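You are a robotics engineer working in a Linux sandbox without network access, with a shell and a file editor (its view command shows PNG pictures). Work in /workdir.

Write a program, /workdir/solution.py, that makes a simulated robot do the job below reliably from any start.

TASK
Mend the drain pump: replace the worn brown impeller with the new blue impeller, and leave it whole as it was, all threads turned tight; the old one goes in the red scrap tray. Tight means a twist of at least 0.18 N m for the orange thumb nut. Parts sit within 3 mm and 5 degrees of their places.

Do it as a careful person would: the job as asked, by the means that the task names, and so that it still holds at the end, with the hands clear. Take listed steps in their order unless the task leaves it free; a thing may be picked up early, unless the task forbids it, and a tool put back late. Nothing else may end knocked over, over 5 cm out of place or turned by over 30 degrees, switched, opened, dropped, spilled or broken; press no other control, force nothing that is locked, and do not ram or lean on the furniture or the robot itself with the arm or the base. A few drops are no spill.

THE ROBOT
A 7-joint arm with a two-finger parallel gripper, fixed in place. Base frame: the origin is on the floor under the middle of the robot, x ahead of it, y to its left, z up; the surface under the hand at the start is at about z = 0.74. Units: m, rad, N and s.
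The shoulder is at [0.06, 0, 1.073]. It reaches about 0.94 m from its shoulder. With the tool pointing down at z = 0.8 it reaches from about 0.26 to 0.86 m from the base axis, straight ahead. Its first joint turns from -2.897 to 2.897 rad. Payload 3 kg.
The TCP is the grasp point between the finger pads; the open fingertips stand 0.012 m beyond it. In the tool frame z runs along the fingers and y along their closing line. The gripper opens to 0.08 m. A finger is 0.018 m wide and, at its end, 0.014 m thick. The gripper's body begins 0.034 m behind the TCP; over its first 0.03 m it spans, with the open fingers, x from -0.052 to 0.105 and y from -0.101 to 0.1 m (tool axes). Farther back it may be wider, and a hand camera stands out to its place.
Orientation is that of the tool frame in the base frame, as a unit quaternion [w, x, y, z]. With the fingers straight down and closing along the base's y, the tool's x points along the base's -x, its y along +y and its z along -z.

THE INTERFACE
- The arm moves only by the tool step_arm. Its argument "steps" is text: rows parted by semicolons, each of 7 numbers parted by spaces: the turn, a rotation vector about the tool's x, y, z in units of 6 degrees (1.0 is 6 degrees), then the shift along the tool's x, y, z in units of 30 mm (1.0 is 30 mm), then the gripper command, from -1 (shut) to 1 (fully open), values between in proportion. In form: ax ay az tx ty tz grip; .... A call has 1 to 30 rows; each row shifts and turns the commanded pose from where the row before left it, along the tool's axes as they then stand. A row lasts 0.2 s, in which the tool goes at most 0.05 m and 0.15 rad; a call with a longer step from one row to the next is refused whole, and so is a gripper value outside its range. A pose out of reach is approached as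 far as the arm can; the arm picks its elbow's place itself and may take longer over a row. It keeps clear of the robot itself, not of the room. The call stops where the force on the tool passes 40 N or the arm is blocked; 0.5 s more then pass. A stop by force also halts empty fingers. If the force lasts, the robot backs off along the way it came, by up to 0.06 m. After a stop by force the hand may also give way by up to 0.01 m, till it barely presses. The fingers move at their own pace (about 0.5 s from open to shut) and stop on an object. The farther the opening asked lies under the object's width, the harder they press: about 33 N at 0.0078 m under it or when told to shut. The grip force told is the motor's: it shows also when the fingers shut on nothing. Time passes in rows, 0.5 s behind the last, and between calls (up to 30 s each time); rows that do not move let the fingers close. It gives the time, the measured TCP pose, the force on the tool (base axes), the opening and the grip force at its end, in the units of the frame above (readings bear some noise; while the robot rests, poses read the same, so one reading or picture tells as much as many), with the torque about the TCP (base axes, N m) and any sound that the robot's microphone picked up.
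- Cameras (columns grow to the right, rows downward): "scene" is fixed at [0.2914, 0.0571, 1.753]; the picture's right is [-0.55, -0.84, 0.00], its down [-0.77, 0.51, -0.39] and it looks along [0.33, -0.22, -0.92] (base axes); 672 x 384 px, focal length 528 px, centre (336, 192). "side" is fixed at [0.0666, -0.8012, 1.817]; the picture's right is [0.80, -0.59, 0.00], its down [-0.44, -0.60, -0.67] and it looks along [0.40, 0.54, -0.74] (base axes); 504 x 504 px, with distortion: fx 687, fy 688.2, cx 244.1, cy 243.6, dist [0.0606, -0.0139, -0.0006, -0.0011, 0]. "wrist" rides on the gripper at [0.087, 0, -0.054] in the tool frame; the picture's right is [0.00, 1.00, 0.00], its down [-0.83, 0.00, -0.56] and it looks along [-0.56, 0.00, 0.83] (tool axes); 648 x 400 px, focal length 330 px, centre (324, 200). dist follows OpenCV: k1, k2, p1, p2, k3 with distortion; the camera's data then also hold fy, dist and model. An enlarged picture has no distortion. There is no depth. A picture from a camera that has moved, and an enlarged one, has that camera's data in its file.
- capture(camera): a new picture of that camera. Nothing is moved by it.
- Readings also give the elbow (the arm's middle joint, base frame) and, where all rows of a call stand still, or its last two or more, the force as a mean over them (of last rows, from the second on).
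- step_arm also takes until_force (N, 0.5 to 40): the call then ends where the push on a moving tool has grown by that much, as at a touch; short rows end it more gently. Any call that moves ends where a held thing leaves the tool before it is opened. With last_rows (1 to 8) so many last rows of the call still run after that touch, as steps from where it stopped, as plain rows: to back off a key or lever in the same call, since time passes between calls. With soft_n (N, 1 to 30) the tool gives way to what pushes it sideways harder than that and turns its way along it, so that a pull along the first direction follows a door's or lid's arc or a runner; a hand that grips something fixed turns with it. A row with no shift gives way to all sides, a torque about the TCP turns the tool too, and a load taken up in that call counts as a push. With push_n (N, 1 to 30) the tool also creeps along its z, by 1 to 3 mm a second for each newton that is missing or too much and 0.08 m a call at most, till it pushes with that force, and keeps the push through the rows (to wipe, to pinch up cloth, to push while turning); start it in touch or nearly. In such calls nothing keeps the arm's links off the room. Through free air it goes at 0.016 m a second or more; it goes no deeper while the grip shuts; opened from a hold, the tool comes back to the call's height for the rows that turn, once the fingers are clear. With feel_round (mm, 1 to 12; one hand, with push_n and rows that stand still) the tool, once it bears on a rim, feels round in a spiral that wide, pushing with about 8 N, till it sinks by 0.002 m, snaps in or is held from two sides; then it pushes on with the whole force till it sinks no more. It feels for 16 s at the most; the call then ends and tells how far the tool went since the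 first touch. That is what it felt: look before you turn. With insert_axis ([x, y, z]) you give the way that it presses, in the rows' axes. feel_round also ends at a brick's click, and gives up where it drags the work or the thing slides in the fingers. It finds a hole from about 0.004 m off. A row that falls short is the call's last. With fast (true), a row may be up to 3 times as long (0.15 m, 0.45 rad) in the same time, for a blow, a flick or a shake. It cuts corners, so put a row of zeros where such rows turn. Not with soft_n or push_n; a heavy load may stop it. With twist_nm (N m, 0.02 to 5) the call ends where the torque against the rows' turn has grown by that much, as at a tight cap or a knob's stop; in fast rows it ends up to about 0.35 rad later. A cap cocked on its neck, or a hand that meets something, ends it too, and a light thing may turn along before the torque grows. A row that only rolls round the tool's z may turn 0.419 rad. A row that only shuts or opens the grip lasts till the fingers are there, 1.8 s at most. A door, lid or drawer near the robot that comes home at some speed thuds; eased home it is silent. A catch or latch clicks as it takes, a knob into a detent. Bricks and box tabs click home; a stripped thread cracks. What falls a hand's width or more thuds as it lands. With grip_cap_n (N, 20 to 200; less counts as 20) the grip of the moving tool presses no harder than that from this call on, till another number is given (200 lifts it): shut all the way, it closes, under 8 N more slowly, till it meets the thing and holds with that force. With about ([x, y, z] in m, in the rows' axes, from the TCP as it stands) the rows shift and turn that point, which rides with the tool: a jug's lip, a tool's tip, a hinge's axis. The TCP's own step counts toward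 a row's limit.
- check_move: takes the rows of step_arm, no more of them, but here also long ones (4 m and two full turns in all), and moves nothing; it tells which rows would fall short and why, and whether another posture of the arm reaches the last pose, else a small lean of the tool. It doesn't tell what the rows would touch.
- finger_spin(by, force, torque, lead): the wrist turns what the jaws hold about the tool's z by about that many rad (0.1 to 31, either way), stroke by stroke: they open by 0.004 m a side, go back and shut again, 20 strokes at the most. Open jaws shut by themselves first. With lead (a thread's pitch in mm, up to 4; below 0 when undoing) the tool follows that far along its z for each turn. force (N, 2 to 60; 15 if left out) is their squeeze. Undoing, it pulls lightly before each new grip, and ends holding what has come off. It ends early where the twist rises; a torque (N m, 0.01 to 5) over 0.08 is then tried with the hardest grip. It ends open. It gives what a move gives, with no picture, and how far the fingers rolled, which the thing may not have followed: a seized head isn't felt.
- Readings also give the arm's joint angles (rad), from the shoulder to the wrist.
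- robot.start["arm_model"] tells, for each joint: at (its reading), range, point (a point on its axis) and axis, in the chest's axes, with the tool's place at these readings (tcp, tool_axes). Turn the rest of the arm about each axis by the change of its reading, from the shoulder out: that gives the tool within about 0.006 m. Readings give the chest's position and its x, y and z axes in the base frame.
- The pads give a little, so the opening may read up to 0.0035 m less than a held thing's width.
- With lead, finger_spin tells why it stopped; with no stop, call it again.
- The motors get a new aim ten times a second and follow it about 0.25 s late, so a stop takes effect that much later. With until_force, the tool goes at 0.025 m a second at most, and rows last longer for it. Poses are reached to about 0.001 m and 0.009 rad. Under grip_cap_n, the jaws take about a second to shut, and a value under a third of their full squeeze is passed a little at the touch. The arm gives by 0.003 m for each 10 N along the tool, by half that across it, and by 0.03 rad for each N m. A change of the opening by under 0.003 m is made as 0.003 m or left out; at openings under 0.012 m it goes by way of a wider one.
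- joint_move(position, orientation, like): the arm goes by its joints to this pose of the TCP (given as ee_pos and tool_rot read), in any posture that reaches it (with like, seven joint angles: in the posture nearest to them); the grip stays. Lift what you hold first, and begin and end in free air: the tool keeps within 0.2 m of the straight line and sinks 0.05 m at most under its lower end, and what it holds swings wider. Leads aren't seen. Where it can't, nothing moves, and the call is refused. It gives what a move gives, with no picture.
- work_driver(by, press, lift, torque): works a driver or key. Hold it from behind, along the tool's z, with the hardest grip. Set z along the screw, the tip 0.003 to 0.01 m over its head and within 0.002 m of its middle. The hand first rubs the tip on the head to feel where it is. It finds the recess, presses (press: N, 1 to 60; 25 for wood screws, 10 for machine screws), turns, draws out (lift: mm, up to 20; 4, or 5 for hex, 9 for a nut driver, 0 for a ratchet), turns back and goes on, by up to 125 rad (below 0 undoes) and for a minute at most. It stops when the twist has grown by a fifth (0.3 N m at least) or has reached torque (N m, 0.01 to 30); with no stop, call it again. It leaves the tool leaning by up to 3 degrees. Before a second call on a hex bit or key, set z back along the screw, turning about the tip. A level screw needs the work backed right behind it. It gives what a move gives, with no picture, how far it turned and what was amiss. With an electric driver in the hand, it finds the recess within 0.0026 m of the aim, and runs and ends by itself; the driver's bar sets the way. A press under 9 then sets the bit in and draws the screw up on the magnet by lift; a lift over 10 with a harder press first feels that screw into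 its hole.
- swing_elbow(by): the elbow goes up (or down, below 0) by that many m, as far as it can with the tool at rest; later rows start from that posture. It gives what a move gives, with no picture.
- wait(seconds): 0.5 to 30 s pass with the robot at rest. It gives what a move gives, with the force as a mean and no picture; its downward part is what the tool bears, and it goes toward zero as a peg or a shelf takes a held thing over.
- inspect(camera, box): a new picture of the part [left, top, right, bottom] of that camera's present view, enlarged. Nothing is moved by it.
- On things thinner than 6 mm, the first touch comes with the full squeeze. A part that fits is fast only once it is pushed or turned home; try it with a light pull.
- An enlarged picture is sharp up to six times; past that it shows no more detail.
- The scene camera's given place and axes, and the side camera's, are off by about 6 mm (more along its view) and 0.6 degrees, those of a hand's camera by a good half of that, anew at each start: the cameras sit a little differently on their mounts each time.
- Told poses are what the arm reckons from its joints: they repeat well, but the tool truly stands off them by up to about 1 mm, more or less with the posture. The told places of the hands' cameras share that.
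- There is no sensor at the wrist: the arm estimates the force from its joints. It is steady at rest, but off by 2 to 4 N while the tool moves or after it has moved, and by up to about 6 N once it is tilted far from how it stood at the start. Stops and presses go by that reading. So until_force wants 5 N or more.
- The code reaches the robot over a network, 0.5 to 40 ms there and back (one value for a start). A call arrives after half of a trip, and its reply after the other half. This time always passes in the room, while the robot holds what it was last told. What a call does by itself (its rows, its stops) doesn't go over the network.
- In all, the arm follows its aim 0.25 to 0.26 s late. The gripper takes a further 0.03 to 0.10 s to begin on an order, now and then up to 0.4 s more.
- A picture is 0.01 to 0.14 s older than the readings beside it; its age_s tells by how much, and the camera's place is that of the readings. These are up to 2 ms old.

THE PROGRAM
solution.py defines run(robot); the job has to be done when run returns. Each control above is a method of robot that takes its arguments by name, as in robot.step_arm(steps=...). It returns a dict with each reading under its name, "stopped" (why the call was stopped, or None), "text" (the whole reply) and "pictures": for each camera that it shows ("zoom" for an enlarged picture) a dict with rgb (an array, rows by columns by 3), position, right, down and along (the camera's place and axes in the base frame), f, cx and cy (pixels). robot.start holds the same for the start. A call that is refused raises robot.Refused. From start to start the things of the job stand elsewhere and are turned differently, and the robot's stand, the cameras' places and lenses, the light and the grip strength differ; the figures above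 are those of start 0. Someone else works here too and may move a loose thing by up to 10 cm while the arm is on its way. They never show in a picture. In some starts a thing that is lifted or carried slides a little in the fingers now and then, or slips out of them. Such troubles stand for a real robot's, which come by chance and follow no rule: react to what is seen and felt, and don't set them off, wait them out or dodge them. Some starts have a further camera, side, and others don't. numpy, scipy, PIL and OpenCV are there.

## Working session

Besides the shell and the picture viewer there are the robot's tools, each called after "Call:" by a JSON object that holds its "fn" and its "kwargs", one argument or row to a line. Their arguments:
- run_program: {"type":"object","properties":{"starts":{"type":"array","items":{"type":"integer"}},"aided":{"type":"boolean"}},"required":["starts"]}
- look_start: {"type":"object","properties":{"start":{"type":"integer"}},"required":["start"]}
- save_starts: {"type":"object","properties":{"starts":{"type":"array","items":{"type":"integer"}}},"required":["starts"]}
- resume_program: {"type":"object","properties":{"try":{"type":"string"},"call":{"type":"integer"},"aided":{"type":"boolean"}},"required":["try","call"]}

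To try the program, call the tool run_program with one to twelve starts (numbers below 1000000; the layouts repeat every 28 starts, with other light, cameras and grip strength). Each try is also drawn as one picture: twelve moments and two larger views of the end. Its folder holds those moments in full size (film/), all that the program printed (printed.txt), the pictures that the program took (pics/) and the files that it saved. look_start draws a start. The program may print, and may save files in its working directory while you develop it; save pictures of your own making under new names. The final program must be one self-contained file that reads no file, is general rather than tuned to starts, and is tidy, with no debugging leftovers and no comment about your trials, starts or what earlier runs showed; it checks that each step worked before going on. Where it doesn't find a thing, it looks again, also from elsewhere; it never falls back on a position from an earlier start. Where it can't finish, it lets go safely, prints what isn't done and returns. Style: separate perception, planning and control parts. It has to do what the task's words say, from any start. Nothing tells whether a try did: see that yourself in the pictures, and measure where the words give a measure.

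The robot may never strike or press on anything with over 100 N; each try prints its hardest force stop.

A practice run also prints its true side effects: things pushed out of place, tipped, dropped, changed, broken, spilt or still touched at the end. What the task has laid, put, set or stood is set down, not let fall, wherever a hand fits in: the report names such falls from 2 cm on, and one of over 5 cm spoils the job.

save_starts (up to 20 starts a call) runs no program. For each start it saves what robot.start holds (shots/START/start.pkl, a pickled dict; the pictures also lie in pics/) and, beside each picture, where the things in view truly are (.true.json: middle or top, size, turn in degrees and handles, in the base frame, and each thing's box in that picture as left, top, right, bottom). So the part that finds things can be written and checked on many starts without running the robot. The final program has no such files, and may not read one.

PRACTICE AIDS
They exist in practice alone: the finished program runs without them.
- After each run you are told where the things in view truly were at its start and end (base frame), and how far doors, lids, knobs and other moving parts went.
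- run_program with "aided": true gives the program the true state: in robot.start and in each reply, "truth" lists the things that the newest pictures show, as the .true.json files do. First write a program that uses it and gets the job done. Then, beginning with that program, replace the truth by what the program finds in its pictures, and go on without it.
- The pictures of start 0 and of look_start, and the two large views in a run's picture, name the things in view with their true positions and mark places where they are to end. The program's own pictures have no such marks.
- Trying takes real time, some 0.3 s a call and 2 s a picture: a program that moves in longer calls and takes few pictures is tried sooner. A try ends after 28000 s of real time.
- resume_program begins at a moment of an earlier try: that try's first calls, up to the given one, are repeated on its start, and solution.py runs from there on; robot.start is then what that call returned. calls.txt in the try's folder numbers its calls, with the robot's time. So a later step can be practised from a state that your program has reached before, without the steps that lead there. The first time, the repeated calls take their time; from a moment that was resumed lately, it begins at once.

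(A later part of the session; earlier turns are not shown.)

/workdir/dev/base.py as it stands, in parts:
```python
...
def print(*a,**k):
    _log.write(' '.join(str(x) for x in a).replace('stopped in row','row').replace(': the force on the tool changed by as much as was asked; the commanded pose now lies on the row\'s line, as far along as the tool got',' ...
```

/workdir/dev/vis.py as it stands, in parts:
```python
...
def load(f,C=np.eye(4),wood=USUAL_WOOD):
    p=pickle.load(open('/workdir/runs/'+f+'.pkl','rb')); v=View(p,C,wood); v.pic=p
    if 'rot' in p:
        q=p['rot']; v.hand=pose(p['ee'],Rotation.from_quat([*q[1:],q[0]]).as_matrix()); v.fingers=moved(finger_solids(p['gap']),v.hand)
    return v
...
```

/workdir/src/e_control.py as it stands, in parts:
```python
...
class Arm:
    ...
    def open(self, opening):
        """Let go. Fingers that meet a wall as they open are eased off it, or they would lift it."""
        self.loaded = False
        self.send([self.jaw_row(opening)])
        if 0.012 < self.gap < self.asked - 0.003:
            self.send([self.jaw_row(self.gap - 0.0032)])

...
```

```bash
cd /workdir && cat src/c_perception.py
```

```text
# =============================================================================
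# Perception
# =============================================================================

# Colours are measured against the table's wood, which takes out the camera's cast: ranges of
# hue (degrees) and saturation in the plane of log(red / green) and log(blue / green), and of
# log brightness.
COLOURS = {
    "wood": ((-180, 180), (0, 0.075), (-1.2, 0.7)),
    "orange": ((-70, -16), (0.33, 3), (-2.8, 0.8)),
    "red": ((-20, 22), (0.38, 3), (-2.4, 0.5)),
    "blue": ((103, 152), (0.45, 3), (-3, 0.3)),
    "grey": ((102, 145), (0.1, 0.38), (-2.3, 0.15)),
    "black": ((-180, 180), (0, 0.35), (-5, -0.95)),
    "brown": ((-75, -25), (0.12, 0.5), (-2.8, -0.15)),
}
USUAL_WOOD = np.array([0.11, -0.21, 4.6])
SEARCH_SPAN = 0.12      # a missing part is sought this far to each side of a point


class Fit(NamedTuple):
    frame: np.ndarray
    edges: float        # share of the model's visible edges that the picture shows
    colour: float       # share of its visible surface that has the right colour

    @property
    def good(self):
        return self.edges > 0.58 and self.score > 1.0

    @property
    def score(self):
        return self.edges + self.colour


class View:
    """A picture with its camera."""

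    def __init__(self, picture, correction=np.eye(4), wood=USUAL_WOOD):
        axes = np.stack([picture["right"], picture["down"], picture["along"]], 1)
        self.told = pose(picture["position"], Rotation.from_matrix(axes).as_matrix())
        self.frame = self.told @ correction
        self.focal = picture["f"]
        self.centre = np.array([picture["cx"], picture["cy"]]) - 0.5
        self.rgb = np.asarray(picture["rgb"], np.float32)
        self.size = np.array(self.rgb.shape[1::-1])
        self.wood = wood
        self.hand, self.gap, self.fingers = None, None, []
        self._masks = {}

    def add_hand(self, hand, gap):
        self.hand, self.gap, self.fingers = hand, gap, moved(finger_solids(gap), hand)

    @property
    def eye(self):
        return origin(self.frame)

    @cached_property
    def tone(self):
        return cv2.GaussianBlur(np.log(self.rgb + 15), (0, 0), 0.8)

    @cached_property
    def hues(self):
        red, green, blue = cv2.split(np.log(cv2.GaussianBlur(self.rgb, (0, 0), 1.0) + 4))
        return np.dstack([red - green, blue - green, (red + green + blue) / 3])

    def mask(self, colour):
        if colour not in self._masks:
            red, blue, light = cv2.split(self.hues - self.wood)
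            measures = np.degrees(np.arctan2(blue, red)), np.hypot(red, blue), light
            self._masks[colour] = np.all([(low <= value) & (value <= high)
                                          for value, (low, high) in zip(measures, COLOURS[colour])], 0)
        return self._masks[colour]

    def project(self, points):
        local = apply(inverse(self.frame), points)
        return local[..., :2] / np.maximum(local[..., 2:], 1e-3) * self.focal + self.centre

    def ground(self, pixel, height):
        sight = self.frame[:3, :3] @ np.r_[(np.asarray(pixel) - self.centre) / self.focal, 1]
        return self.eye + sight * (height - self.eye[2]) / min(sight[2], -0.05)

    def scale(self, point):
        """Pixels to a metre at the point."""
        return self.focal / np.linalg.norm(point - self.eye)

    def inside(self, pixels, margin=3):
        return np.all((pixels > margin) & (pixels < self.size - 1 - margin), -1)

    def sees(self, points, blockers):
        return self.inside(self.project(points)) & ~hidden_by(blockers + self.fingers, points, self.eye)

    def sample(self, image, pixels):
        index = np.rint(pixels).astype(int)
        return image[np.clip(index[..., 1], 0, self.size[1] - 1), np.clip(index[..., 0], 0, self.size[0] - 1)]

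    def sample_shifted(self, image, points, shifts):
        """The image's values at each point (rows) moved by each shift (columns)."""
        lens = np.c_[self.focal * np.eye(3, 2), np.r_[0, 0, 1]]
        lens[2, :2] = self.centre
        into = self.frame[:3, :3] @ lens
        points, shifts = np.float32((points - self.eye) @ into), np.float32(shifts @ into)
        u, v, depth = (points[:, axis, None] + shifts[:, axis] for axis in range(3))
        return cv2.remap(image, u / depth, v / depth, cv2.INTER_NEAREST)


def outline(view, solids, blockers, spacing):
    """Visible edge points of the solids, with the edges' normals in the picture."""
    pieces = [(apply(solid.place, points), along @ solid.place[:3, :3].T) for solid in solids
              for points, along in solid.edges(apply(inverse(solid.place), view.eye), spacing)]
    points, along = (np.concatenate(column) for column in zip(*pieces))
    seen = view.sees(points, solids + blockers)
    points, along = points[seen], along[seen]
    tangents = unit(view.project(points + 1e-4 * along) - view.project(points))
    return points, tangents[:, ::-1] * [1, -1]


def patches(view, solids, blockers, spacing):
    """Visible surface points of the solids, by colour."""
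    for colour in sorted({solid.colour for solid in solids if solid.colour}):
        points = surface_of([solid for solid in solids if solid.colour == colour], spacing)
        yield colour, points[view.sees(points, solids + blockers)]


def colour_hits(view, solids, blockers):
    return np.concatenate([view.sample(view.mask(colour), view.project(points))
                           for colour, points in patches(view, solids, blockers, 3 * MM)])


def match_edges(view, solids, blockers, reach):
    """Seek each edge point across its edge.

    Returns the points, the way each has to move, how far, and how clear the edge is.
    """
    points, normals = outline(view, solids, blockers, 1.5 * MM)
    if len(points) < 20:
        return points[:0], points[:0], np.zeros(0), np.zeros(0)
    pixels = view.project(points)
    span = max(2.0, reach * view.scale(points.mean(0)))
    steps = np.arange(-np.ceil(span) - 1, np.ceil(span) + 1.1, 0.5)
    profiles = 0
    for aside in (-1.5, 0, 1.5):
        start = pixels + aside * normals[:, ::-1] * [1, -1]
        spots = (start[:, None] + normals[:, None] * steps[:, None]).astype(np.float32)
        profiles += cv2.remap(view.tone, spots, None, cv2.INTER_CUBIC, borderMode=cv2.BORDER_REPLICATE) / 3
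    slopes = np.linalg.norm(profiles[:, 2:] - profiles[:, :-2], axis=2)
    before, here, after, steps = slopes[:, :-2], slopes[:, 1:-1], slopes[:, 2:], steps[2:-2]
    peaks = (here >= after) & (here > before)
    best = np.argmax(peaks * np.sqrt(here) * np.exp(-0.85 * (steps / span) ** 2), 1)
    before, here, after = (values[np.arange(len(best)), best] for values in (before, here, after))
    offsets = steps[best] + 0.25 * np.clip((before - after) / (before - 2 * here + after - 1e-9), -2, 2)
    clarity = np.clip((here - 0.012) / 0.06, 0, 1) * peaks.any(1)
    depth = (points - view.eye) @ view.frame[:3, 2]
    ways = np.c_[normals, -np.sum(normals * (pixels - view.centre), 1) / view.focal] @ view.frame[:3, :3].T
    return points, ways, offsets * depth / view.focal, clarity


def robust_step(jacobian, misses, clarity, reach, so_far):
    """One Gauss-Newton step for unknowns that are scaled to a unit prior."""
    step = np.zeros(len(so_far))
    for width in (0.7, 0.4, 0.3):
        weights = clarity / (1 + ((misses - jacobian @ step) / (width * reach)) ** 2) / MM ** 2
        normal = jacobian.T @ (jacobian * weights[:, None]) + np.eye(len(step))
        step = np.linalg.solve(normal, jacobian.T @ (weights * misses) - so_far)
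    return step


def freedom(shift, rotation=(0, 0, 0), axes=np.eye(3)):
    """How far a frame may be off along and about three axes: one twist in each row."""
    return np.kron(np.eye(2), axes.T) * np.r_[shift, rotation][:, None]


def twisted(frame, twist):
    return shifted(turned(frame, twist[3:], origin(frame)), twist[:3])


ON_TABLE = freedom((0.01, 0.01, 0), (0, 0, 0.2))
ANY_WAY = freedom((0.01, 0.01, 0.01), (0.3, 0.3, 0.3))
REACHES = np.array([3, 2, 1.4, 1, 0.8, 0.7]) * MM
WIDE_REACHES = np.r_[np.array([6, 5, 4]) * MM, REACHES, REACHES[-1]]


def judge(views, model, frame, blockers):
    solids, found = moved(model, frame), []
    for view in views:
        _, _, misses, clarity = match_edges(view, solids, blockers, REACHES[-1])
        found += list((np.abs(misses) < max(0.55 * MM, 0.9 / view.scale(origin(frame)))) & (clarity > 0.15))
    hits = np.concatenate([colour_hits(view, solids, blockers) for view in views])
    return Fit(frame, float(np.mean(found)) if found else 0.0, float(hits.mean()) if len(hits) >= 10 else 1.0)


def refine(views, model, frame, free, blockers=(), reaches=REACHES):
    """Move the model within its freedom until its edges lie on those of the pictures."""
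    blockers, start, state = list(blockers), frame, np.zeros(len(free))
    for reach in reaches:
        matches = [match_edges(view, moved(model, frame), blockers, reach) for view in views]
        points, ways, misses, clarity = (np.concatenate(column) for column in zip(*matches))
        jacobian = np.c_[ways, np.cross(points - origin(frame), ways)] @ free.T
        state += robust_step(jacobian, misses, clarity, reach, state)
        frame = twisted(start, state @ free)
    return judge(views, model, frame, blockers)


def edge_maps(view, blur, count=12):
    """For each of several directions, how clearly each pixel lies on an edge across that direction."""
    smooth = cv2.GaussianBlur(view.tone, (0, 0), blur)
    dx, dy = (1.25 * blur * cv2.Sobel(smooth, cv2.CV_32F, *order, ksize=1) for order in ((1, 0), (0, 1)))
    straight, slanting = np.sum(dx * dx - dy * dy, -1), np.sum(2 * dx * dy, -1)
    contrasts = [np.sqrt(np.maximum(straight * np.cos(angle) + slanting * np.sin(angle), 0))
                 for angle in 2 * np.pi * np.arange(count) / count]
    return [np.float32(contrast / (contrast + 0.2)) for contrast in contrasts]


def ratings(view, model, frames, shifts, blockers, blur):
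    """How well each frame (rows) at each shift (columns) matches the blurred edges and the colours."""
    maps = edge_maps(view, max(0.8, blur * view.scale(origin(frames[0]))))
    masks = {solid.colour: np.float32(view.mask(solid.colour)) for solid in model if solid.colour}
    scores = np.zeros((len(frames), len(shifts)))
    for score, frame in zip(scores, frames):
        solids = moved(model, frame)
        points, normals = outline(view, solids, blockers, 4 * MM)
        if len(points) < 8:
            continue
        directions = np.rint(np.arctan2(normals[:, 1], normals[:, 0]) / np.pi * len(maps)).astype(int) % len(maps)
        for direction in set(directions):
            score += view.sample_shifted(maps[direction], points[directions == direction], shifts).sum(0)
        score *= 2 / len(points)
        for colour, points in patches(view, solids, blockers, 5 * MM):
            if len(points):
                score += view.sample_shifted(masks[colour], points, shifts).mean(0) / len(masks)
    return scores


def scan(views, model, frames, shifts, blockers=(), blur=1.2 * MM):
    """The best of the frames, each tried at all the shifts."""
    scores = sum(ratings(view, model, frames, shifts, list(blockers), blur) for view in views)
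    frame, shift = np.unravel_index(np.argmax(scores), scores.shape)
    return shifted(frames[frame], shifts[shift])


def level_shifts(span, step=2.5 * MM):
    return lattice(spread(-span, span, step), spread(-span, span, step), [0.0])


def spins(frame, symmetry, step=0.1):
    """The frame turned about its own axis to each angle that looks different."""
    if not symmetry:
        return [frame]
    return [frame @ spin(yaw) for yaw in spread(-np.pi / symmetry, np.pi / symmetry, step)]


def blobs(view, colour, height, least, most):
    """Middles of the patches of a colour whose area, lying at that height, is in a range."""
    mask = cv2.morphologyEx(view.mask(colour).astype(np.uint8), cv2.MORPH_OPEN, np.ones((2, 2), np.uint8))
    _, _, stats, middles = cv2.connectedComponentsWithStats(mask)
    points = []
    for area, middle in zip(stats[1:, cv2.CC_STAT_AREA], middles[1:]):
        point = view.ground(middle, height)
        depth = (point - view.eye) @ view.frame[:3, 2]
        area *= depth ** 3 / view.focal ** 2 / np.linalg.norm(point - view.eye)
        if least < area < most and depth < 1.5:
            points.append(point)
    return points


def best_of(fits):
    return max(fits, key=lambda fit: fit.score, default=None)


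def spot_pump(view, model, nuts):
    """The pump anywhere in a picture, sought from the colour of its nuts, or else of its coil."""
    if nuts:
        colour, anchor = "orange", origin(nuts[0].seat) + 0.012 * UP
    else:
        colour, anchor = "red", np.array([0, -0.045, 0.036])
    fits = []
    for point in blobs(view, colour, TABLE + anchor[2], 1.5e-4, 2.5e-3)[:12]:
        frames = [pose(point) @ spin(yaw) @ pose(-anchor) for yaw in spread(-np.pi, np.pi, 0.1)]
        first = refine([view], model, scan([view], model, frames, level_shifts(5 * MM)), ON_TABLE)
        fits += [first] + [refine([view], model, first.frame @ spin(yaw), ON_TABLE) for yaw in np.radians([120, 240])]
        if best_of(fits).edges > 0.8:
            break
    return best_of(fit for fit in fits if fit.good and fit.edges > 0.66)


def track(view, model, frame, span, blockers=(), symmetry=0):
    """A model that lies near a known pose, at the same height and tilt."""
    fit = refine([view], model, frame, ON_TABLE, blockers)
    if fit.edges < 0.8:
        start = scan([view], model, spins(frame, symmetry), level_shifts(span), blockers)
        fit = best_of([fit, refine([view], model, start, ON_TABLE, blockers)])
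    return fit


def on_seat(view, part, seat, blockers):
    """A part that is on the axis of its seat, but may stand higher or askew."""
    shifts = lattice([0.0], [0.0], spread(0, 0.01, 2 * MM))
    start = scan([view], part.solids, spins(seat, part.symmetry), shifts, blockers)
    free = freedom((0.0004, 0.0004, 0.003), (0.02, 0.02, 0.1))
    return best_of(refine([view], part.solids, frame, free, blockers) for frame in (seat, start))


def in_fingers(view, model, frame, hand):
    """A held model, which may have slid along the pads or swung between them.

    One picture tells the distance only roughly, so the known place across the fingers is kept
    unless the model has plainly moved.
    """
    axes = hand[:3, :3]
    fit = refine([view], model, frame, freedom((0.0002, 0.0005, 0.003), (0.015, 0.02, 0.03), axes))
    if fit.edges > 0.8 and np.linalg.norm(origin(fit.frame) - origin(frame)) < 1.5 * MM:
        return fit
    free = freedom((0.002, 0.0005, 0.003), (0.015, 0.05, 0.03), axes)
    shifts = lattice(spread(-0.008, 0.008, 2 * MM), [0.0], spread(-0.004, 0.012, 2 * MM)) @ axes.T
    frames = [turned(frame, angle * axes[:, 1], origin(hand)) for angle in spread(-0.6, 0.6, 0.15)]
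    return best_of(refine([view], model, start, free) for start in (fit.frame, scan([view], model, frames, shifts)))


def attitudes(step=0.35):
    """Rotations that point an axis every way."""
    return [turn(tilt * ray(angle)) for tilt in spread(0, np.pi, step)
            for angle in np.linspace(0, 2 * np.pi, 1 + int(2 * np.pi * np.sin(tilt) / step), endpoint=False)]


def coloured_places(views, part, centre, twins):
    """Places round a centre that have the part's colour in all the views, but for one in which they may be hidden."""
    size = min(part.radius, 0.03)
    across = spread(-SEARCH_SPAN, SEARCH_SPAN, np.clip(size / 5, 3 * MM, 5 * MM))
    places = at_height(centre, TABLE) + lattice(across, across, spread(0.006, 0.14, across[1] - across[0]))
    shares = []
    for view in views:
        box = int(1.4 * size * view.scale(centre))
        pixels = view.project(places)
        shares.append(view.sample(cv2.blur(np.float32(view.mask(part.colour)), (box, box)), pixels)
                      * view.inside(pixels))
    shares = np.sort(shares, 0)[1]
    for twin in twins:
        shares[np.linalg.norm(places - twin, axis=1) < 1.7 * part.radius] = 0
    best = np.argsort(-shares)[:8000]
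    return places[best[shares[best] > max(0.12, 0.35 * shares.max())]]


def judge_singly(views, model, frame, blockers):
    """Like judge, but from afar: each picture may be a pixel or two out, and the worst one does not count."""
    fits = [refine([view], model, frame, freedom((0.001, 0.001, 0), axes=view.frame[:3, :3]), blockers, REACHES[2:])
            for view in views]
    fits = sorted(fits, key=lambda fit: fit.edges)[1:]
    return Fit(frame, np.mean([fit.edges for fit in fits]), np.mean([fit.colour for fit in fits]))


def in_any_pose(views, part, places, blockers):
    """A part that lies any way up with its middle at one of the places."""
    centre = np.median(places, 0)
    frames = [pose(centre, rotation) @ pose(-part.middle) for rotation in attitudes()]
    scores = sum(ratings(view, part.core, frames, places - centre, [], 2 * MM) for view in views)
    nudges = lattice(*[spread(-0.004, 0.004, 2 * MM)] * 3)
    fits = []
    for index in np.argsort(-scores.max(1))[:10]:
        frame = shifted(frames[index], places[np.argmax(scores[index])] - centre)
        frame = scan(views, part.solids, spins(frame, part.symmetry, 0.15), nudges, blockers, 2 * MM)
        fit = refine(views, part.solids, frame, ANY_WAY, blockers, WIDE_REACHES)
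        if apply(fit.frame, surface_of(part.solids, 3 * MM))[:, 2].min() > TABLE - 3 * MM:
            fits.append(fit)
    fit = best_of(fits)
    if fit and not fit.good:
        fit = judge_singly(views, part.solids, fit.frame, blockers)
        return fit if fit.good and fit.edges > 0.72 else None
    return fit


def levelled(frame):
    """The frame set exactly upright on a support if it is nearly so."""
    height = min(TABLE + SUPPORTS, key=lambda height: abs(height - frame[2, 3]))
    if tilt_of(frame) > 0.06 or abs(height - frame[2, 3]) > 2 * MM:
        return frame
    return pose(at_height(origin(frame), height)) @ spin(bearing(frame[:3, 0]))


def calibrate(views, model, frame):
    """The error in the hand camera's told place, and the pose of a model, from several views of it."""
    free = freedom((0.01, 0.01, 0.0003), (0, 0, 0.2))
    mount = freedom((0.004, 0.004, 0.005), (0.008, 0.008, 0.008))
    start, state, correction = frame, np.zeros(12), np.eye(4)
    for reach in WIDE_REACHES:
        rows = []
        for view in views:
            points, ways, misses, clarity = match_edges(view, moved(model, frame), [], reach)
            axes = view.frame[:3, :3]
            rows.append((np.c_[np.c_[ways, np.cross(points - origin(frame), ways)] @ free.T,
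                               -np.c_[ways @ axes, np.cross(points - view.eye, ways) @ axes] @ mount.T],
                         misses, clarity))
        state += robust_step(*(np.concatenate(column) for column in zip(*rows)), reach, state)
        frame, correction = twisted(start, state[:6] @ free), twisted(np.eye(4), state[6:] @ mount)
        for view in views:
            view.frame = view.told @ correction
    return correction, frame


def wood_colour(view, middle):
    """The colour of the table round a point on it."""
    points = np.array([middle + radius * ray(angle) for radius in (0.12, 0.14, 0.16)
                       for angle in spread(0, 2 * np.pi, 0.05)])
    pixels = view.project(points[view.sees(points, [])])
    return np.median(view.sample(view.hues, pixels), 0)


def bare_table(view):
    """Where the picture shows the table's top. The floor has a like hue, but is darker and beyond an edge."""
    sharp = ndimage.binary_dilation(np.linalg.norm(np.gradient(view.tone.mean(2)), axis=0) > 0.055)
    labels, count = ndimage.label(view.mask("wood") & ~sharp)
    regions = np.arange(count + 1)
    light = ndimage.mean(view.hues[..., 2], labels, regions) - view.wood[2]
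    table = (regions > 0) & (np.bincount(labels.ravel()) > 1500) & (light > -0.45)
    return ndimage.binary_closing(table[labels], iterations=2)


def ground_share(view, place, radius, colour, blockers):
    """How much of what can be seen of a level disc has the colour."""
    offsets = level_shifts(radius, 3 * MM)
    points = place + offsets[np.linalg.norm(offsets, axis=1) <= radius]
    points = points[view.sees(points, blockers)]
    return float(view.sample(view.mask(colour), view.project(points)).mean()) if len(points) else 1.0


def scrap_tray(view):
    """The frame of the red tray's floor, with x along its length, if the picture shows all of it."""
    _, labels, stats, middles = cv2.connectedComponentsWithStats(view.mask("red").astype(np.uint8))
    for label in 1 + np.argsort(-stats[1:, cv2.CC_STAT_AREA])[:4]:
        hull = cv2.convexHull(cv2.findNonZero((labels == label).astype(np.uint8)))[:, 0]
        covered = cv2.fillConvexPoly(np.zeros(labels.shape, np.uint8), hull, 1) > 0
        plan = view.ground(middles[label], TABLE) + level_shifts(0.13, 1.5 * MM)
        for height in (0, TRAY_HEIGHT):
            plan = plan[view.sample(covered, view.project(plan + height * UP))]
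        if len(plan) < 100 or not view.inside(hull, 1).all():
            continue
        middle, sides, angle = cv2.minAreaRect(plan[:, :2].astype(np.float32))
        if 0.1 < min(sides) < 0.13 and 0.12 < max(sides) < 0.15:
            yaw = np.radians(angle) + (np.pi / 2 if sides[1] > sides[0] else 0)
            return pose(at_height(middle, TABLE + TRAY_FLOOR)) @ spin(yaw)
    return None


def see_pump(work, view):
    """Bring the pump's pose up to date. The cover and the ring have play, so they only guide the fit."""
    blockers = work.load_solids(view.hand) + work.loose_solids()
    fit = track(view, work.pump_model(), work.pump, 0.01, blockers)
    if fit.edges < 0.58:
        return False
    blockers += moved(work.fitted_solids((COVER, RING, WORN, SPARE)), fit.frame)
    model = PUMP_BODY + work.fitted_solids((NUT,))
    work.pump = refine([view], model, fit.frame, ON_TABLE, blockers, REACHES[2:]).frame
    return True


def see_seated(work, view, item):
    """Whether an item stands straight over its seat; if so, its height is noted."""
    seat = work.seat(item)
    fit = on_seat(view, item.part, seat, work.surroundings(item))
    if not fit.good or flat_distance(origin(fit.frame), origin(seat)) > 2 * MM or tilt_of(fit.frame) > 0.06:
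        return False
    item.fitted, item.height = True, fit.frame[2, 3] - seat[2, 3]
    item.frame = pose(origin(fit.frame)) @ spin(bearing(fit.frame[:3, 0]))
    return True


def see_between_fingers(work, view, item):
    """Place a fitted item more finely from close by, keeping the height that was seen from above."""
    free = freedom((0.001, 0.001, 0.0001), (0, 0, 0.05))
    fit = refine([view], item.part.solids, item.frame, free, work.surroundings(item), REACHES[1:])
    if fit.good:
        item.frame = fit.frame
    return fit.good


def see_loose(work, view, item, span):
    fit = track(view, item.part.solids, item.frame, span, work.surroundings(item), item.part.symmetry)
    if fit.good:
        item.frame = fit.frame
    return fit.good


def see_standing(work, view, item, point):
    """Whether an item stands upright near a point. One picture does not tell whether it is in a tray."""
    start = pose(at_height(point, TABLE + TRAY_FLOOR / 2))
    fit = track(view, item.part.solids, start, 0.015, work.surroundings(item), item.part.symmetry)
    if fit.good and fit.edges > 0.7:
        item.frame = fit.frame
    return item.frame is not None


def see_on_approach(work, above, close, item):
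    """Place a loose item between the fingers. Together with the picture from above, its height shows too."""
    if not see_loose(work, close, item, 0.005):
        return False
    free = freedom((0.01, 0.01, 0.006), (0, 0, 0.2))
    fit = refine([above, close], item.part.solids, item.frame, free, work.surroundings(item), WIDE_REACHES[2:])
    if fit.edges > 0.7:
        item.frame = levelled(fit.frame)
    return see_loose(work, close, item, 0.005)


def see_load(work, view):
    """Bring the held item's place in the fingers up to date."""
    item = work.held
    solids = item.part.solids
    if item.part.give:
        squash = np.diag([1, min(1, view.gap / item.part.width), 1, 1])
        solids = moved(solids, inverse(item.grip) @ squash @ item.grip)
    fit = in_fingers(view, solids, view.hand @ item.grip, view.hand)
    if fit.good:
        item.grip = inverse(view.hand) @ fit.frame
    return fit.good


def see_anywhere(work, views, item, centre):
    """Find an item near a point in whatever pose, from views from several sides."""
    places = coloured_places(views, item.part, centre, work.twins(item))
    fit = in_any_pose(views, item.part, places, work.surroundings(item)) if len(places) else None
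    if fit:
        item.frame = levelled(fit.frame)
    return bool(fit)


def candidates(work, view, item, near):
    """Patches of an item's colour and size that are not its twins, the nearest first."""
    part = item.part
    area = np.pi * part.radius ** 2
    points = [point for point in blobs(view, part.colour, TABLE + part.middle[2], 0.12 * area, 3 * area)
              if all(flat_distance(view.ground(view.project(point), twin[2]), twin) > 0.012
                     for twin in work.twins(item))]
    return sorted(points, key=lambda point: flat_distance(point, near))[:6]
```

```bash
cd /workdir && ls shots/16 shots/16/pics runs | head -80; cat dev/trace.py; cat build.sh; tail -60 solution.py
```

```text
runs:
003_start0
004_start0
005_start0
006_start0
006_start14
007_start0
008_start0
009_start0
010_start0
011_start1
011_start10
011_start11
011_start12
011_start2
011_start3
011_start4
011_start5
011_start6
011_start7
011_start8
011_start9
012_start0
012_start1
012_start14
012_start18
012_start19
012_start2
012_start23
012_start25
012_start3
012_start5
012_start8
012_start9
013_start0
013_start2
014_start0
014_start1
014_start13
014_start14
014_start18
014_start19
014_start23
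014_start25
014_start3
014_start6
014_start8
014_start9
015_start0
015_start1
015_start13
015_start14
015_start18
015_start19
015_start23
015_start25
015_start3
015_start6
015_start8
015_start9
016_start19
016_start3
017_start0
017_start1
017_start13
017_start14
017_start18
017_start2
017_start21
017_start23
017_start25
017_start6
017_start8
017_start9
018_start13
019_start13
020_start10
020_start11
020_start12
020_start15


# ---- development tracing (not part of the final program) ----
import pickle as _pk, time as _tm, traceback as _tb
_log = open('log.txt', 'w'); _S = dict(n=0, t=0.0, truth=[], views=[], depth=0, call=0)
def _p(*a):
    _log.write('%6.1f c%d ' % (_S['t'], _S['call']) + ' '.join(str(x) for x in a) + '\n'); _log.flush()
def _f(F):
    return '[%.1f %.1f %.1f y%.1f t%.1f]' % (*(origin(F) * 1000), np.degrees(bearing(F[:3, 0])), np.degrees(tilt_of(F)))
class _Robot:
    def __init__(s, r): s.r = r; s.start = r.start; s.Refused = r.Refused
    def __getattr__(s, name):
        def call(**k):
            out = getattr(s.r, name)(**k); _S['call'] += 1; _S['t'] = out.get('t', _S['t'])
            if _S['call'] == 1: _p('KEYS', list(out))
            if name in ('step_arm', 'swing_elbow', 'wait'):
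                snd = [l for l in out['text'].split('\n') if 'heard' in l.lower() or 'short' in l]
                aside = np.cross(ray(heading(np.array(out['ee_pos']))), np.subtract(out['elbow'], SHOULDER))[2]
                _p('    arm', k['steps'].count(';') + 1 if 'steps' in k else name, {a: b for a, b in k.items() if a != 'steps'} or '', out['ee_pos'], 'F', out['ft_force'], 'Mz', out['moment'][2], 'gap', out['finger_gap'], out['grip_force'], 'q7', out['joint angles'][6], 'el %.2f' % aside, 'STOP ' + out['stopped'][:70] if out['stopped'] else '', *snd)
            if k.get('feel_round'): _p('FEEL', out['stopped'], '|', out['text'][:400].replace('\n', ' / '))
            if out.get('truth'): _S['truth'] = out['truth']
            return out
        return call
_look = Eyes.look
def _look2(self, *a):
    v = _look(self, *a); v.n = _S['call']; w = _S['job'].work
    _S['views'].append(dict(n=v.n, told=v.told, frame=v.frame, f=v.focal, centre=v.centre, wood=v.wood, hand=self.arm.pose, gap=self.arm.gap, truth=_S['truth'], fits=[], pump=w.pump, tray=w.tray, items=[(i.part.name, i.seat, i.fitted, i.frame, i.grip if i is w.held else None, i.height) for i in w.items]))
    cv2.imwrite('v%d.jpg' % v.n, v.rgb[:, :, ::-1].astype(np.uint8), [cv2.IMWRITE_JPEG_QUALITY, 97, cv2.IMWRITE_JPEG_SAMPLING_FACTOR, cv2.IMWRITE_JPEG_SAMPLING_FACTOR_444])
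    _p('   look', v.n, 'f%.0f' % v.focal); return v
Eyes.look = _look2
def _wrapfit(name):
    g = globals()[name]
    def h(view, model, *a, **k):
        t = _tm.process_time(); r = g(view, model, *a, **k)
        what = model.name if isinstance(model, Part) else len(model)
        _p('   ', name, what, 'none' if r is None else '%s e%.2f c%.2f' % (_f(r.frame), r.edges, r.colour), '%.1fs' % (_tm.process_time() - t))
        if r is not None and _S['views']: _S['views'][-1]['fits'].append((name, what, r.frame))
        return r
    globals()[name] = h
for _n in ('spot_pump', 'track', 'on_support', 'on_seat', 'in_any_pose'):
    if _n in globals(): _wrapfit(_n)
def _truth(item):
    key = {'thumb nut': 'nut', 'cover': 'cover', 'seal ring': 'seal', 'worn impeller': 'brown', 'new impeller': 'blue imp', 'pump': 'pump body'}[item]
    return [(t['centre'], t['yaw'], t['tilt']) for t in _S['truth'] if key in t['name'] and 'centre' in t]
def _wrapsee(name):
    g = globals()[name]
    def h(work, view, *a):
        before = a[0].frame if name == 'see_between_fingers' else None
        r = g(work, view, *a); item = a[0] if a else work.held
        if name == 'see_anywhere': pass
        if name == 'see_load':
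            G = item.grip; _p('   LOAD', item.name, r, np.round(apply(G, item.part.grip * UP) * 1000, 2), 'tilt', np.round(np.degrees(G[:2, 2]), 1), _truth(item.name) if item.part is not NUT else '')
        if name == 'see_pump': _p('   PUMP', r, _f(work.pump), _truth('pump'))
        if name == 'see_seated': _p('   SEAT', item.name, r, round(item.height * 1000, 2), _truth(item.name))
        if name == 'see_between_fingers':
            f = judge([view], item.part.solids, item.frame, work.surroundings(item)); _p('   BETWEEN', item.name, r, np.round((origin(item.frame) - origin(before)) * 1000, 2), 'e%.2f c%.2f' % (f.edges, f.colour))
        return r
    globals()[name] = h
for _n in ('see_load', 'see_pump', 'see_seated', 'see_between_fingers'): _wrapsee(_n)
def _wrapjob(name):
    g = getattr(Repair, name)
    def h(self, *a, **k):
        _S['job'] = self; w = self.work; item = next((x for x in a if isinstance(x, Item)), w.held)
        if name != 'locate' or not (item.fitted or item.frame is not None): _p('>', name, item.name if item else '')
        try: r = g(self, *a, **k)
        except Setback as e:
            if not hasattr(e, 'said'): e.said = 1; _p('!! SETBACK in', name, e, _truth(item.name) if item else '')
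            raise
        if name == 'holds_twist': _p('TWIST', r)
        if name == 'examine': _p('EXAMINE', item.name, r, _f(item.frame) if r else '', _truth(item.name))
        if name == 'survey':
            C = self.eyes.correction; _p('CAL', np.round(origin(C) * 1000, 2), np.round(np.degrees(rotvec_of(C[:3, :3])), 2), 'wood', np.round(self.eyes.wood, 2), 'pump', _f(w.pump), 'tray', None if w.tray is None else _f(w.tray), 'spare', None if w.spare.frame is None else _f(w.spare.frame))
            cv2.imwrite('bench.png', self.bench.bare.reshape(self.bench.shape)[::-1, ::-1].astype(np.uint8) * 255)
        return r
    setattr(Repair, name, h)
for _n in 'survey find_pump locate examine search_afield hold_straight find_tray reach_fitted reach_loose lift unscrew set_down park scrap insert fit screw_on nip_up tighten holds_twist check_scrap back_off withdraw'.split(): _wrapjob(_n)
_run = run
def run(robot):
    try: _run(_Robot(robot))
    except Exception:
        _p('!! CRASH', _tb.format_exc()); raise
    finally:
        _pk.dump(_S['views'], open('views.pkl', 'wb')); _p('END cpu %.0f' % _tm.process_time())

_clearest = Bench.clearest
def _clearest2(self, ways, opening, *a):
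    t = _tm.process_time(); h = _clearest(self, ways, opening, *a)
    _p('   PLAN', round(opening, 3), None if h is None else ('at', np.round(origin(h), 4), 'lean %.0f wrist %.1f cost %.0f' % (np.degrees(lean_angle(h)), wrist_turn(h), next(c for c, x in ways if x is h))), '%.1fs' % (_tm.process_time() - t)); return h
Bench.clearest = _clearest2
#!/bin/bash
# ./build.sh [dev ["PARAMS python line"]]
cd /workdir; cat src/[a-f]_*.py > solution.py
[ "$1" = dev ] && cat dev/trace.py >> solution.py
[ -n "$2" ] && { echo "$2" >> solution.py; cat dev/inject.py >> solution.py; }
python3 -m py_compile solution.py && wc -l solution.py
        """Roll a little, and read the torque against the roll once the hand is at rest."""
        self.send(self.roll_rows(angle))
        return self.reading["moment"][2]


class Eyes:
    """The hand camera. Its place is reckoned from the hand's, so that both are in exactly the same frame."""

    def __init__(self, robot, arm):
        self.robot, self.arm = robot, arm
        self.whole = View(robot.start["pictures"]["wrist"])
        self.mount = inverse(arm.pose) @ self.whole.told
        self.correction, self.wood = np.eye(4), USUAL_WOOD

    def box_round(self, point, radius):
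        self.whole.frame = self.arm.pose @ self.mount @ self.correction
        pixel, half = self.whole.project(point), radius * self.whole.scale(point)
        low, high = np.maximum(pixel - half, 0), np.minimum(pixel + half, self.whole.size)
        return [int(value) for value in (*low, *high)] if np.all(high - low > 30) else None

    def look(self, point=None, radius=None):
        """A new picture: the whole view, or an enlarged one round a point."""
        box = None if point is None else self.box_round(point, radius)
        if box:
            picture = self.arm.call(self.robot.inspect, camera="wrist", box=box)["pictures"]["zoom"]
        else:
            picture = self.arm.call(self.robot.capture, camera="wrist")["pictures"]["wrist"]
        hand = self.arm.pose
        view = View({**picture, "position": origin(hand @ self.mount)}, self.correction, self.wood)
        view.add_hand(hand, self.arm.gap)
        return view



import re
def run(robot):
    arm=Arm(robot)
    def st(tag):
        r=arm.reading; h=heading(origin(arm.pose)); a=np.cross(ray(h),np.subtract(r['elbow'],SHOULDER))[2]
        print(tag,'t',r['t'],np.round(r['ee_pos'],2),np.round(r['joint angles'],2),np.round(r['elbow'],2),'aside %.2f'%a,r['stopped'] or '')
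    def jm(T,like=True):
        h=heading(origin(T)); x,y,z,w=Rotation.from_matrix(T[:3,:3]).as_quat()
        k=dict(like=list(map(float,[h,-0.3,0,2.3,0,1.05,arm.middle_roll-wrist_turn(T)]))) if like else {}
        try:
            arm.call(robot.joint_move,position=list(map(float,origin(T))),orientation=[w,x,y,z],**k); st(' ok'); return True
        except Setback as e: print(' refused',end='')
    st('start'); h0=heading(origin(arm.pose)); y0=yaw_of(arm.pose)
    for c in ('scene','side'):
        pass
    out=[]
    for r in (.42,.55,.7):
      for dh in (-.6,-.2,0,.2):
        for z in (1.08,1.25):
            T=hand_pose(at_height(SHOULDER+r*ray(h0+dh),z),y0+.3); rows=arm.path_rows(arm.pose,T,.04)
            t=robot.check_move(steps="; ".join(" ".join(f"{v:.4f}" for v in row) for row in rows))['text']
            out.append('r%.2f dh%.1f z%.2f %s'%(r,dh,z,'ok' if 'would fall short: row' not in t else 'X%s/%d%s'%(re.search(r'row (\d+)',t).group(1),len(rows),'n' if 'no clear' in t else '')))
    print(' | '.join(out))
    for r,dh,z,like in ((.55,0,1.1,True),(.55,0,1.1,False),(.6,-.4,1.1,True),(.6,-.4,1.1,False),(.6,-.4,1.1,True),(.45,-.5,1.08,True)):
        print('jm',r,dh,z,like,end=''); jm(hand_pose(at_height(SHOULDER+r*ray(h0+dh),z),h0+dh),like); print()
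    arm.call(robot.capture,camera='side')
```

```bash
cd /workdir && python3 -c "
import pickle,numpy as np
np.set_printoptions(precision=3,suppress=True,linewidth=200)
for s in range(28):
    d=pickle.load(open(f'shots/{s}/start.pkl','rb'))
    p=np.array(d['ee_pos']);sh=np.array([0.06,0,1.073])
    sc=d['pictures']['scene']
    print(s,p,'head %.2f r %.2f'%(np.arctan2(p[1],p[0]-0.06),np.hypot(p[0]-.06,p[1])),np.array(d['joint angles']),'scene',np.array(sc['position']), 'side' in d['pictures'])
print(d.keys()); print(d['arm_model'])
"
```

```text
0 [ 0.376 -0.11   1.089] head -0.33 r 0.33 [-0.26  -0.7   -0.065  2.667 -0.047  1.171 -0.293] scene [0.291 0.057 1.753] True
1 [0.387 0.179 1.008] head 0.50 r 0.37 [ 0.468 -0.459  0.035  2.709  0.019  0.89   0.487] scene [0.07  0.336 1.793] True
2 [ 0.377 -0.042  1.085] head -0.13 r 0.32 [ 0.052 -0.759 -0.164  2.704 -0.122  1.192 -0.021] scene [ 0.293 -0.3    1.748] True
3 [0.216 0.462 1.066] head 1.24 r 0.49 [ 1.234 -0.171  0.01   2.279  0.002  1.033  1.243] scene [0.432 0.541 1.737] True
4 [0.419 0.056 1.026] head 0.15 r 0.36 [ 0.129 -0.522  0.026  2.709  0.016  0.955  0.141] scene [ 0.304 -0.176  1.801] True
5 [ 0.479 -0.064  1.086] head -0.15 r 0.42 [-0.127 -0.386 -0.023  2.436 -0.01   1.093 -0.145] scene [ 0.346 -0.416  1.751] True
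6 [ 0.398 -0.146  1.008] head -0.41 r 0.37 [-0.188 -0.483 -0.225  2.721 -0.129  0.895 -0.3  ] scene [ 0.336 -0.273  1.763] True
7 [-0.004  0.386  1.055] head 1.74 r 0.39 [ 1.038 -0.583  0.651  2.569  0.387  1.087  1.421] scene [0.069 0.571 1.786] True
8 [0.26  0.385 1.046] head 1.09 r 0.43 [ 1.089 -0.314  0.003  2.477  0.002  0.979  1.091] scene [0.426 0.359 2.091] True
9 [-0.011  0.485  1.106] head 1.72 r 0.49 [ 0.796 -0.307  0.846  2.194  0.248  1.164  1.52 ] scene [0.508 0.406 1.771] True
10 [-0.033  0.484  1.101] head 1.76 r 0.49 [ 0.67  -0.361  0.995  2.19   0.328  1.175  1.504] scene [0.414 0.245 2.106] True
11 [0.4   0.096 1.062] head 0.27 r 0.35 [ 0.288 -0.606 -0.012  2.672 -0.007  1.073  0.281] scene [ 0.362 -0.012  1.722] True
12 [0.46  0.266 1.021] head 0.59 r 0.48 [ 0.586 -0.138  0.     2.367  0.     0.913  0.588] scene [0.248 0.402 1.788] True
13 [0.408 0.263 1.098] head 0.65 r 0.44 [ 0.639 -0.36   0.007  2.379  0.003  1.121  0.644] scene [0.28  0.419 1.795] True
14 [0.318 0.444 1.083] head 1.05 r 0.51 [ 1.014 -0.11   0.031  2.168  0.003  1.086  1.044] scene [0.446 0.466 1.741] True
15 [ 0.432 -0.034  1.038] head -0.09 r 0.37 [-0.068 -0.503 -0.021  2.662 -0.012  0.981 -0.079] scene [ 0.307 -0.277  1.766] True
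16 [-0.183  0.367  1.08 ] head 2.16 r 0.44 [ 0.925 -0.745  1.056  2.354  0.663  1.285  1.621] scene [-0.144  0.333  1.736] True
17 [0.431 0.222 1.09 ] head 0.54 r 0.43 [ 0.524 -0.365  0.016  2.405  0.005  1.1    0.534] scene [0.638 0.006 1.77 ] True
18 [0.39  0.162 1.052] head 0.46 r 0.37 [ 0.426 -0.543  0.03   2.655  0.017  1.028  0.442] scene [ 0.659 -0.124  1.753] True
19 [ 0.491 -0.039  1.083] head -0.09 r 0.43 [-0.068 -0.354 -0.021  2.417 -0.009  1.08  -0.084] scene [0.649 0.151 1.823] True
20 [ 0.328 -0.39   1.051] head -0.97 r 0.47 [-0.932 -0.199 -0.037  2.349 -0.009  0.991 -0.962] scene [ 0.326 -0.043  1.764] True
21 [ 0.301 -0.308  1.004] head -0.91 r 0.39 [-0.895 -0.386 -0.01   2.66  -0.005  0.867 -0.902] scene [0.35  0.031 1.732] True
22 [0.376 0.104 1.096] head 0.32 r 0.33 [ 0.447 -0.714 -0.112  2.653 -0.08   1.201  0.387] scene [ 0.255 -0.213  1.712] True
23 [0.512 0.098 1.015] head 0.21 r 0.46 [ 0.206 -0.18   0.007  2.429  0.     0.895  0.211] scene [ 0.398 -0.075  1.748] True
24 [0.382 0.3   1.102] head 0.75 r 0.44 [ 0.744 -0.351  0.005  2.361  0.002  1.129  0.747] scene [-0.113  0.345  1.733] True
25 [0.512 0.218 1.013] head 0.45 r 0.50 [ 0.445 -0.065  0.005  2.304  0.     0.902  0.449] scene [ 0.37  -0.195  1.748] True
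26 [0.481 0.064 1.003] head 0.15 r 0.43 [ 0.147 -0.274  0.005  2.56   0.002  0.855  0.148] scene [ 0.345 -0.363  1.758] True
27 [-0.051  0.482  1.091] head 1.80 r 0.50 [ 0.764 -0.311  0.96   2.204  0.279  1.134  1.581] scene [0.273 0.484 1.741] True
dict_keys(['stopped', 'text', 't', 'ee_pos', 'tool_rot', 'ft_force', 'moment', 'finger_gap', 'grip_force', 'joint angles', 'elbow', 'chest position', 'chest axes', 'pictures', 'arm_model'])
{'at': [0.7648, -0.31049, 0.95958, 2.20453, 0.2796, 1.13481, 1.58144], 'range': [[-2.86234, 2.86234], [-1.72788, 1.72788], [-2.86234, 2.86234], [0.10472, 3.03687], [-2.86234, 2.86234], [-0.57596, 3.12414], [-3.64774, 2.07694]], 'point': [[0.06, 0.0, 0.0], [0.06, 0.0, 0.0], [-0.0097, -0.0668, 0.3009], [-0.0239, 0.0131, 0.3154], [-0.0504, 0.3944, 0.225], [-0.0504, 0.3944, 0.225], [-0.0512, 0.4824, 0.118]], 'axis': [[0.0, 0.0, 1.0], [-0.6924, 0.7216, 0.0], [-0.2205, -0.2115, 0.9522], [-0.96, -0.1259, -0.2502], [-0.0087, 0.9063, -0.4225], [-1.0, -0.0097, -0.0001], [0.0001, -0.0002, -1.0]], 'slides': [False, False, False, False, False, False, False], 'tcp': [-0.0512, 0.4824, 0.018], 'tool_axes': [[-1.0, 0.0009, -0.0001], [0.0009, 1.0, -0.0002], [0.0001, -0.0002, -1.0]]}
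```

```bash
cd /workdir && cat runs/022_start16/printed.txt | cut -c1-1500; ls runs/022_start16 runs/022_start16/pics runs/022_start16/film; python3 -c "
import pickle,numpy as np
np.set_printoptions(precision=3,suppress=True,linewidth=200)
d=pickle.load(open('shots/16/start.pkl','rb'))
print(d['arm_model']); 
for k,v in d['pictures'].items(): print(k,{a:b for a,b in v.items() if a!='rgb'})
"; cat shots/16/pics/*scene*.true.json 2>/dev/null| head -c 1500; ls -R shots/16
```

```text
start t 0.0 [-0.18  0.37  1.08] [ 0.92 -0.74  1.06  2.35  0.66  1.28  1.62] [-0.11 -0.1   1.33] aside 0.20 
r0.42 dh-0.6 z1.08 X4/7 | r0.42 dh-0.6 z1.25 X4/8 | r0.42 dh-0.2 z1.08 ok | r0.42 dh-0.2 z1.25 X5/5 | r0.42 dh0.0 z1.08 ok | r0.42 dh0.0 z1.25 X5/5n | r0.42 dh0.2 z1.08 ok | r0.42 dh0.2 z1.25 X4/5n | r0.55 dh-0.6 z1.08 X6/8 | r0.55 dh-0.6 z1.25 X5/9 | r0.55 dh-0.2 z1.08 ok | r0.55 dh-0.2 z1.25 X6/6n | r0.55 dh0.0 z1.08 ok | r0.55 dh0.0 z1.25 ok | r0.55 dh0.2 z1.08 ok | r0.55 dh0.2 z1.25 ok | r0.70 dh-0.6 z1.08 X6/11 | r0.70 dh-0.6 z1.25 X6/12n | r0.70 dh-0.2 z1.08 X6/8 | r0.70 dh-0.2 z1.25 X6/9n | r0.70 dh0.0 z1.08 X7/7 | r0.70 dh0.0 z1.25 X6/8n | r0.70 dh0.2 z1.08 ok | r0.70 dh0.2 z1.25 X8/9n
jm 0.55 0 1.1 True refused
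jm 0.55 0 1.1 False ok t 4.0 [-0.24  0.46  1.1 ] [ 0.34 -1.1   1.29  1.92  1.03  1.64 -0.69] [-0.22 -0.01  1.24] aside 0.24 

jm 0.6 -0.4 1.1 True refused
jm 0.6 -0.4 1.1 False refused
jm 0.6 -0.4 1.1 True refused
jm 0.45 -0.5 1.08 True refused
runs/022_start16:
calls.txt
film
film.png
pics
printed.txt
solution.py

runs/022_start16/film:
00_0s.png
01_0s.png
02_0s.png
03_0s.png
04_0s.png
05_0s.png
06_4s.png
07_4s.png
08_4s.png
09_4s.png
10_4s.png
11_4s.png

runs/022_start16/pics:
000_scene.json
000_scene.png
000_side.json
000_side.png
000_wrist.json
000_wrist.png
031_side.json
031_side.png
{'at': [0.92485, -0.74543, 1.05523, 2.3548, 0.66288, 1.28456, 1.62228], 'range': [[-2.86234, 2.86234], [-1.72788, 1.72788], [-2.86234, 2.86234], [0.10472, 3.03687], [-2.86234, 2.86234], [-0.57596, 3.12414], [-3.64774, 2.07694]], 'point': [[0.06, 0.0, 0.0], [0.06, 0.0, 0.0], [-0.069, -0.1711, 0.2322], [-0.1084, -0.1041, 0.2598], [-0.1789, 0.2796, 0.2139], [-0.1789, 0.2796, 0.2139], [-0.1834, 0.3675, 0.1069]], 'axis': [[0.0, 0.0, 1.0], [-0.7985, 0.602, 0.0], [-0.4083, -0.5416, 0.7348], [-0.7785, -0.2137, -0.5901], [-0.0492, 0.9581, -0.2821], [-0.9987, -0.0512, 0.0003], [-0.0004, 0.0003, -1.0]], 'slides': [False, False, False, False, False, False, False], 'tcp': [-0.1835, 0.3675, 0.0069], 'tool_axes': [[-1.0, 0.0002, 0.0004], [0.0002, 1.0, 0.0003], [-0.0004, 0.0003, -1.0]]}
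scene {'position': array([-0.144,  0.333,  1.736]), 'right': array([ 0.639, -0.769,  0.   ]), 'down': array([-0.693, -0.576, -0.433]), 'along': array([ 0.333,  0.277, -0.902]), 'f': 481.4, 'cx': 336.0, 'cy': 192.0, 'age_s': 0.12}
wrist {'position': array([-0.271,  0.367,  1.134]), 'right': array([-0.001,  1.   , -0.001]), 'down': array([0.827, 0.001, 0.562]), 'along': array([ 0.562,  0.   , -0.827]), 'f': 329.9, 'cx': 324.0, 'cy': 200.0, 'age_s': 0.026}
side {'position': array([0.835, 0.166, 1.875]), 'right': array([0.47 , 0.883, 0.   ]), 'down': array([ 0.683, -0.363, -0.634]), 'along': array([-0.559,  0.298, -0.774]), 'f': 687.0, 'cx': 244.1, 'cy': 243.6, 'fy': 688.2, 'dist': array([ 0.061, -0.014, -0.001, -0.001,  0.   ]), 'model': 'radial', 'age_s': 0.112}
{"time_s": 0.0, "things": [{"name": "pump body", "centre": [0.026, 0.511, 0.79], "size": [0.16, 0.13, 0.101], "yaw": -12.0, "tilt": 0, "foot_top_z": [0.74, 0.841], "box": [281, 253, 381, 350]}, {"name": "blue impeller", "centre": [-0.157, 0.717, 0.761], "size": [0.044, 0.044, 0.034], "yaw": 80.0, "tilt": 0, "foot_top_z": [0.744, 0.778], "box": [187, 294, 208, 315]}, {"name": "seal ring", "centre": [0.026, 0.511, 0.819], "size": [0.058, 0.058, 0.015], "yaw": -12.0, "tilt": 0, "foot_top_z": [0.812, 0.827]}, {"name": "pump cover", "centre": [0.029, 0.524, 0.846], "size": [0.11, 0.099, 0.038], "yaw": -12.0, "tilt": 0, "foot_top_z": [0.827, 0.865], "box": [311, 269, 360, 309]}, {"name": "orange thumb nut", "centre": [0.036, 0.562, 0.84], "size": [0.026, 0.026, 0.016], "yaw": -12.0, "tilt": 0, "foot_top_z": [0.832, 0.848], "box": [306, 259, 320, 273]}, {"name": "orange thumb nut", "centre": [-0.023, 0.495, 0.84], "size": [0.026, 0.026, 0.016], "yaw": -12.0, "tilt": 0, "foot_top_z": [0.832, 0.848], "box": [312, 305, 327,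 321]}, {"name": "orange thumb nut", "centre": [0.065, 0.477, 0.84], "size": [0.026, 0.026, 0.016], "yaw": -12.0, "tilt": 0, "foot_top_z": [0.832, 0.848], "box": [350, 275, 364, 290]}, {"name": "worn brown impeller", "centre": [0.026, 0.511, 0.815], "size": [0.044, 0.044, 0.034], "yaw": -12.0, "tilt": 0, "foot_top_z": [0.797, 0.832], "box": [325, 284, 334, 289]}, {"name": "scrap", "top": [0.392, 0.683, 0.744], "size": [0.134, 0.114], "yaw": -10.0}]}shots/16:
pics
start.pkl

shots/16/pics:
000_scene.json
000_scene.png
000_scene.true.json
000_side.json
000_side.png
000_side.true.json
000_wrist.json
000_wrist.png
000_wrist.true.json
```

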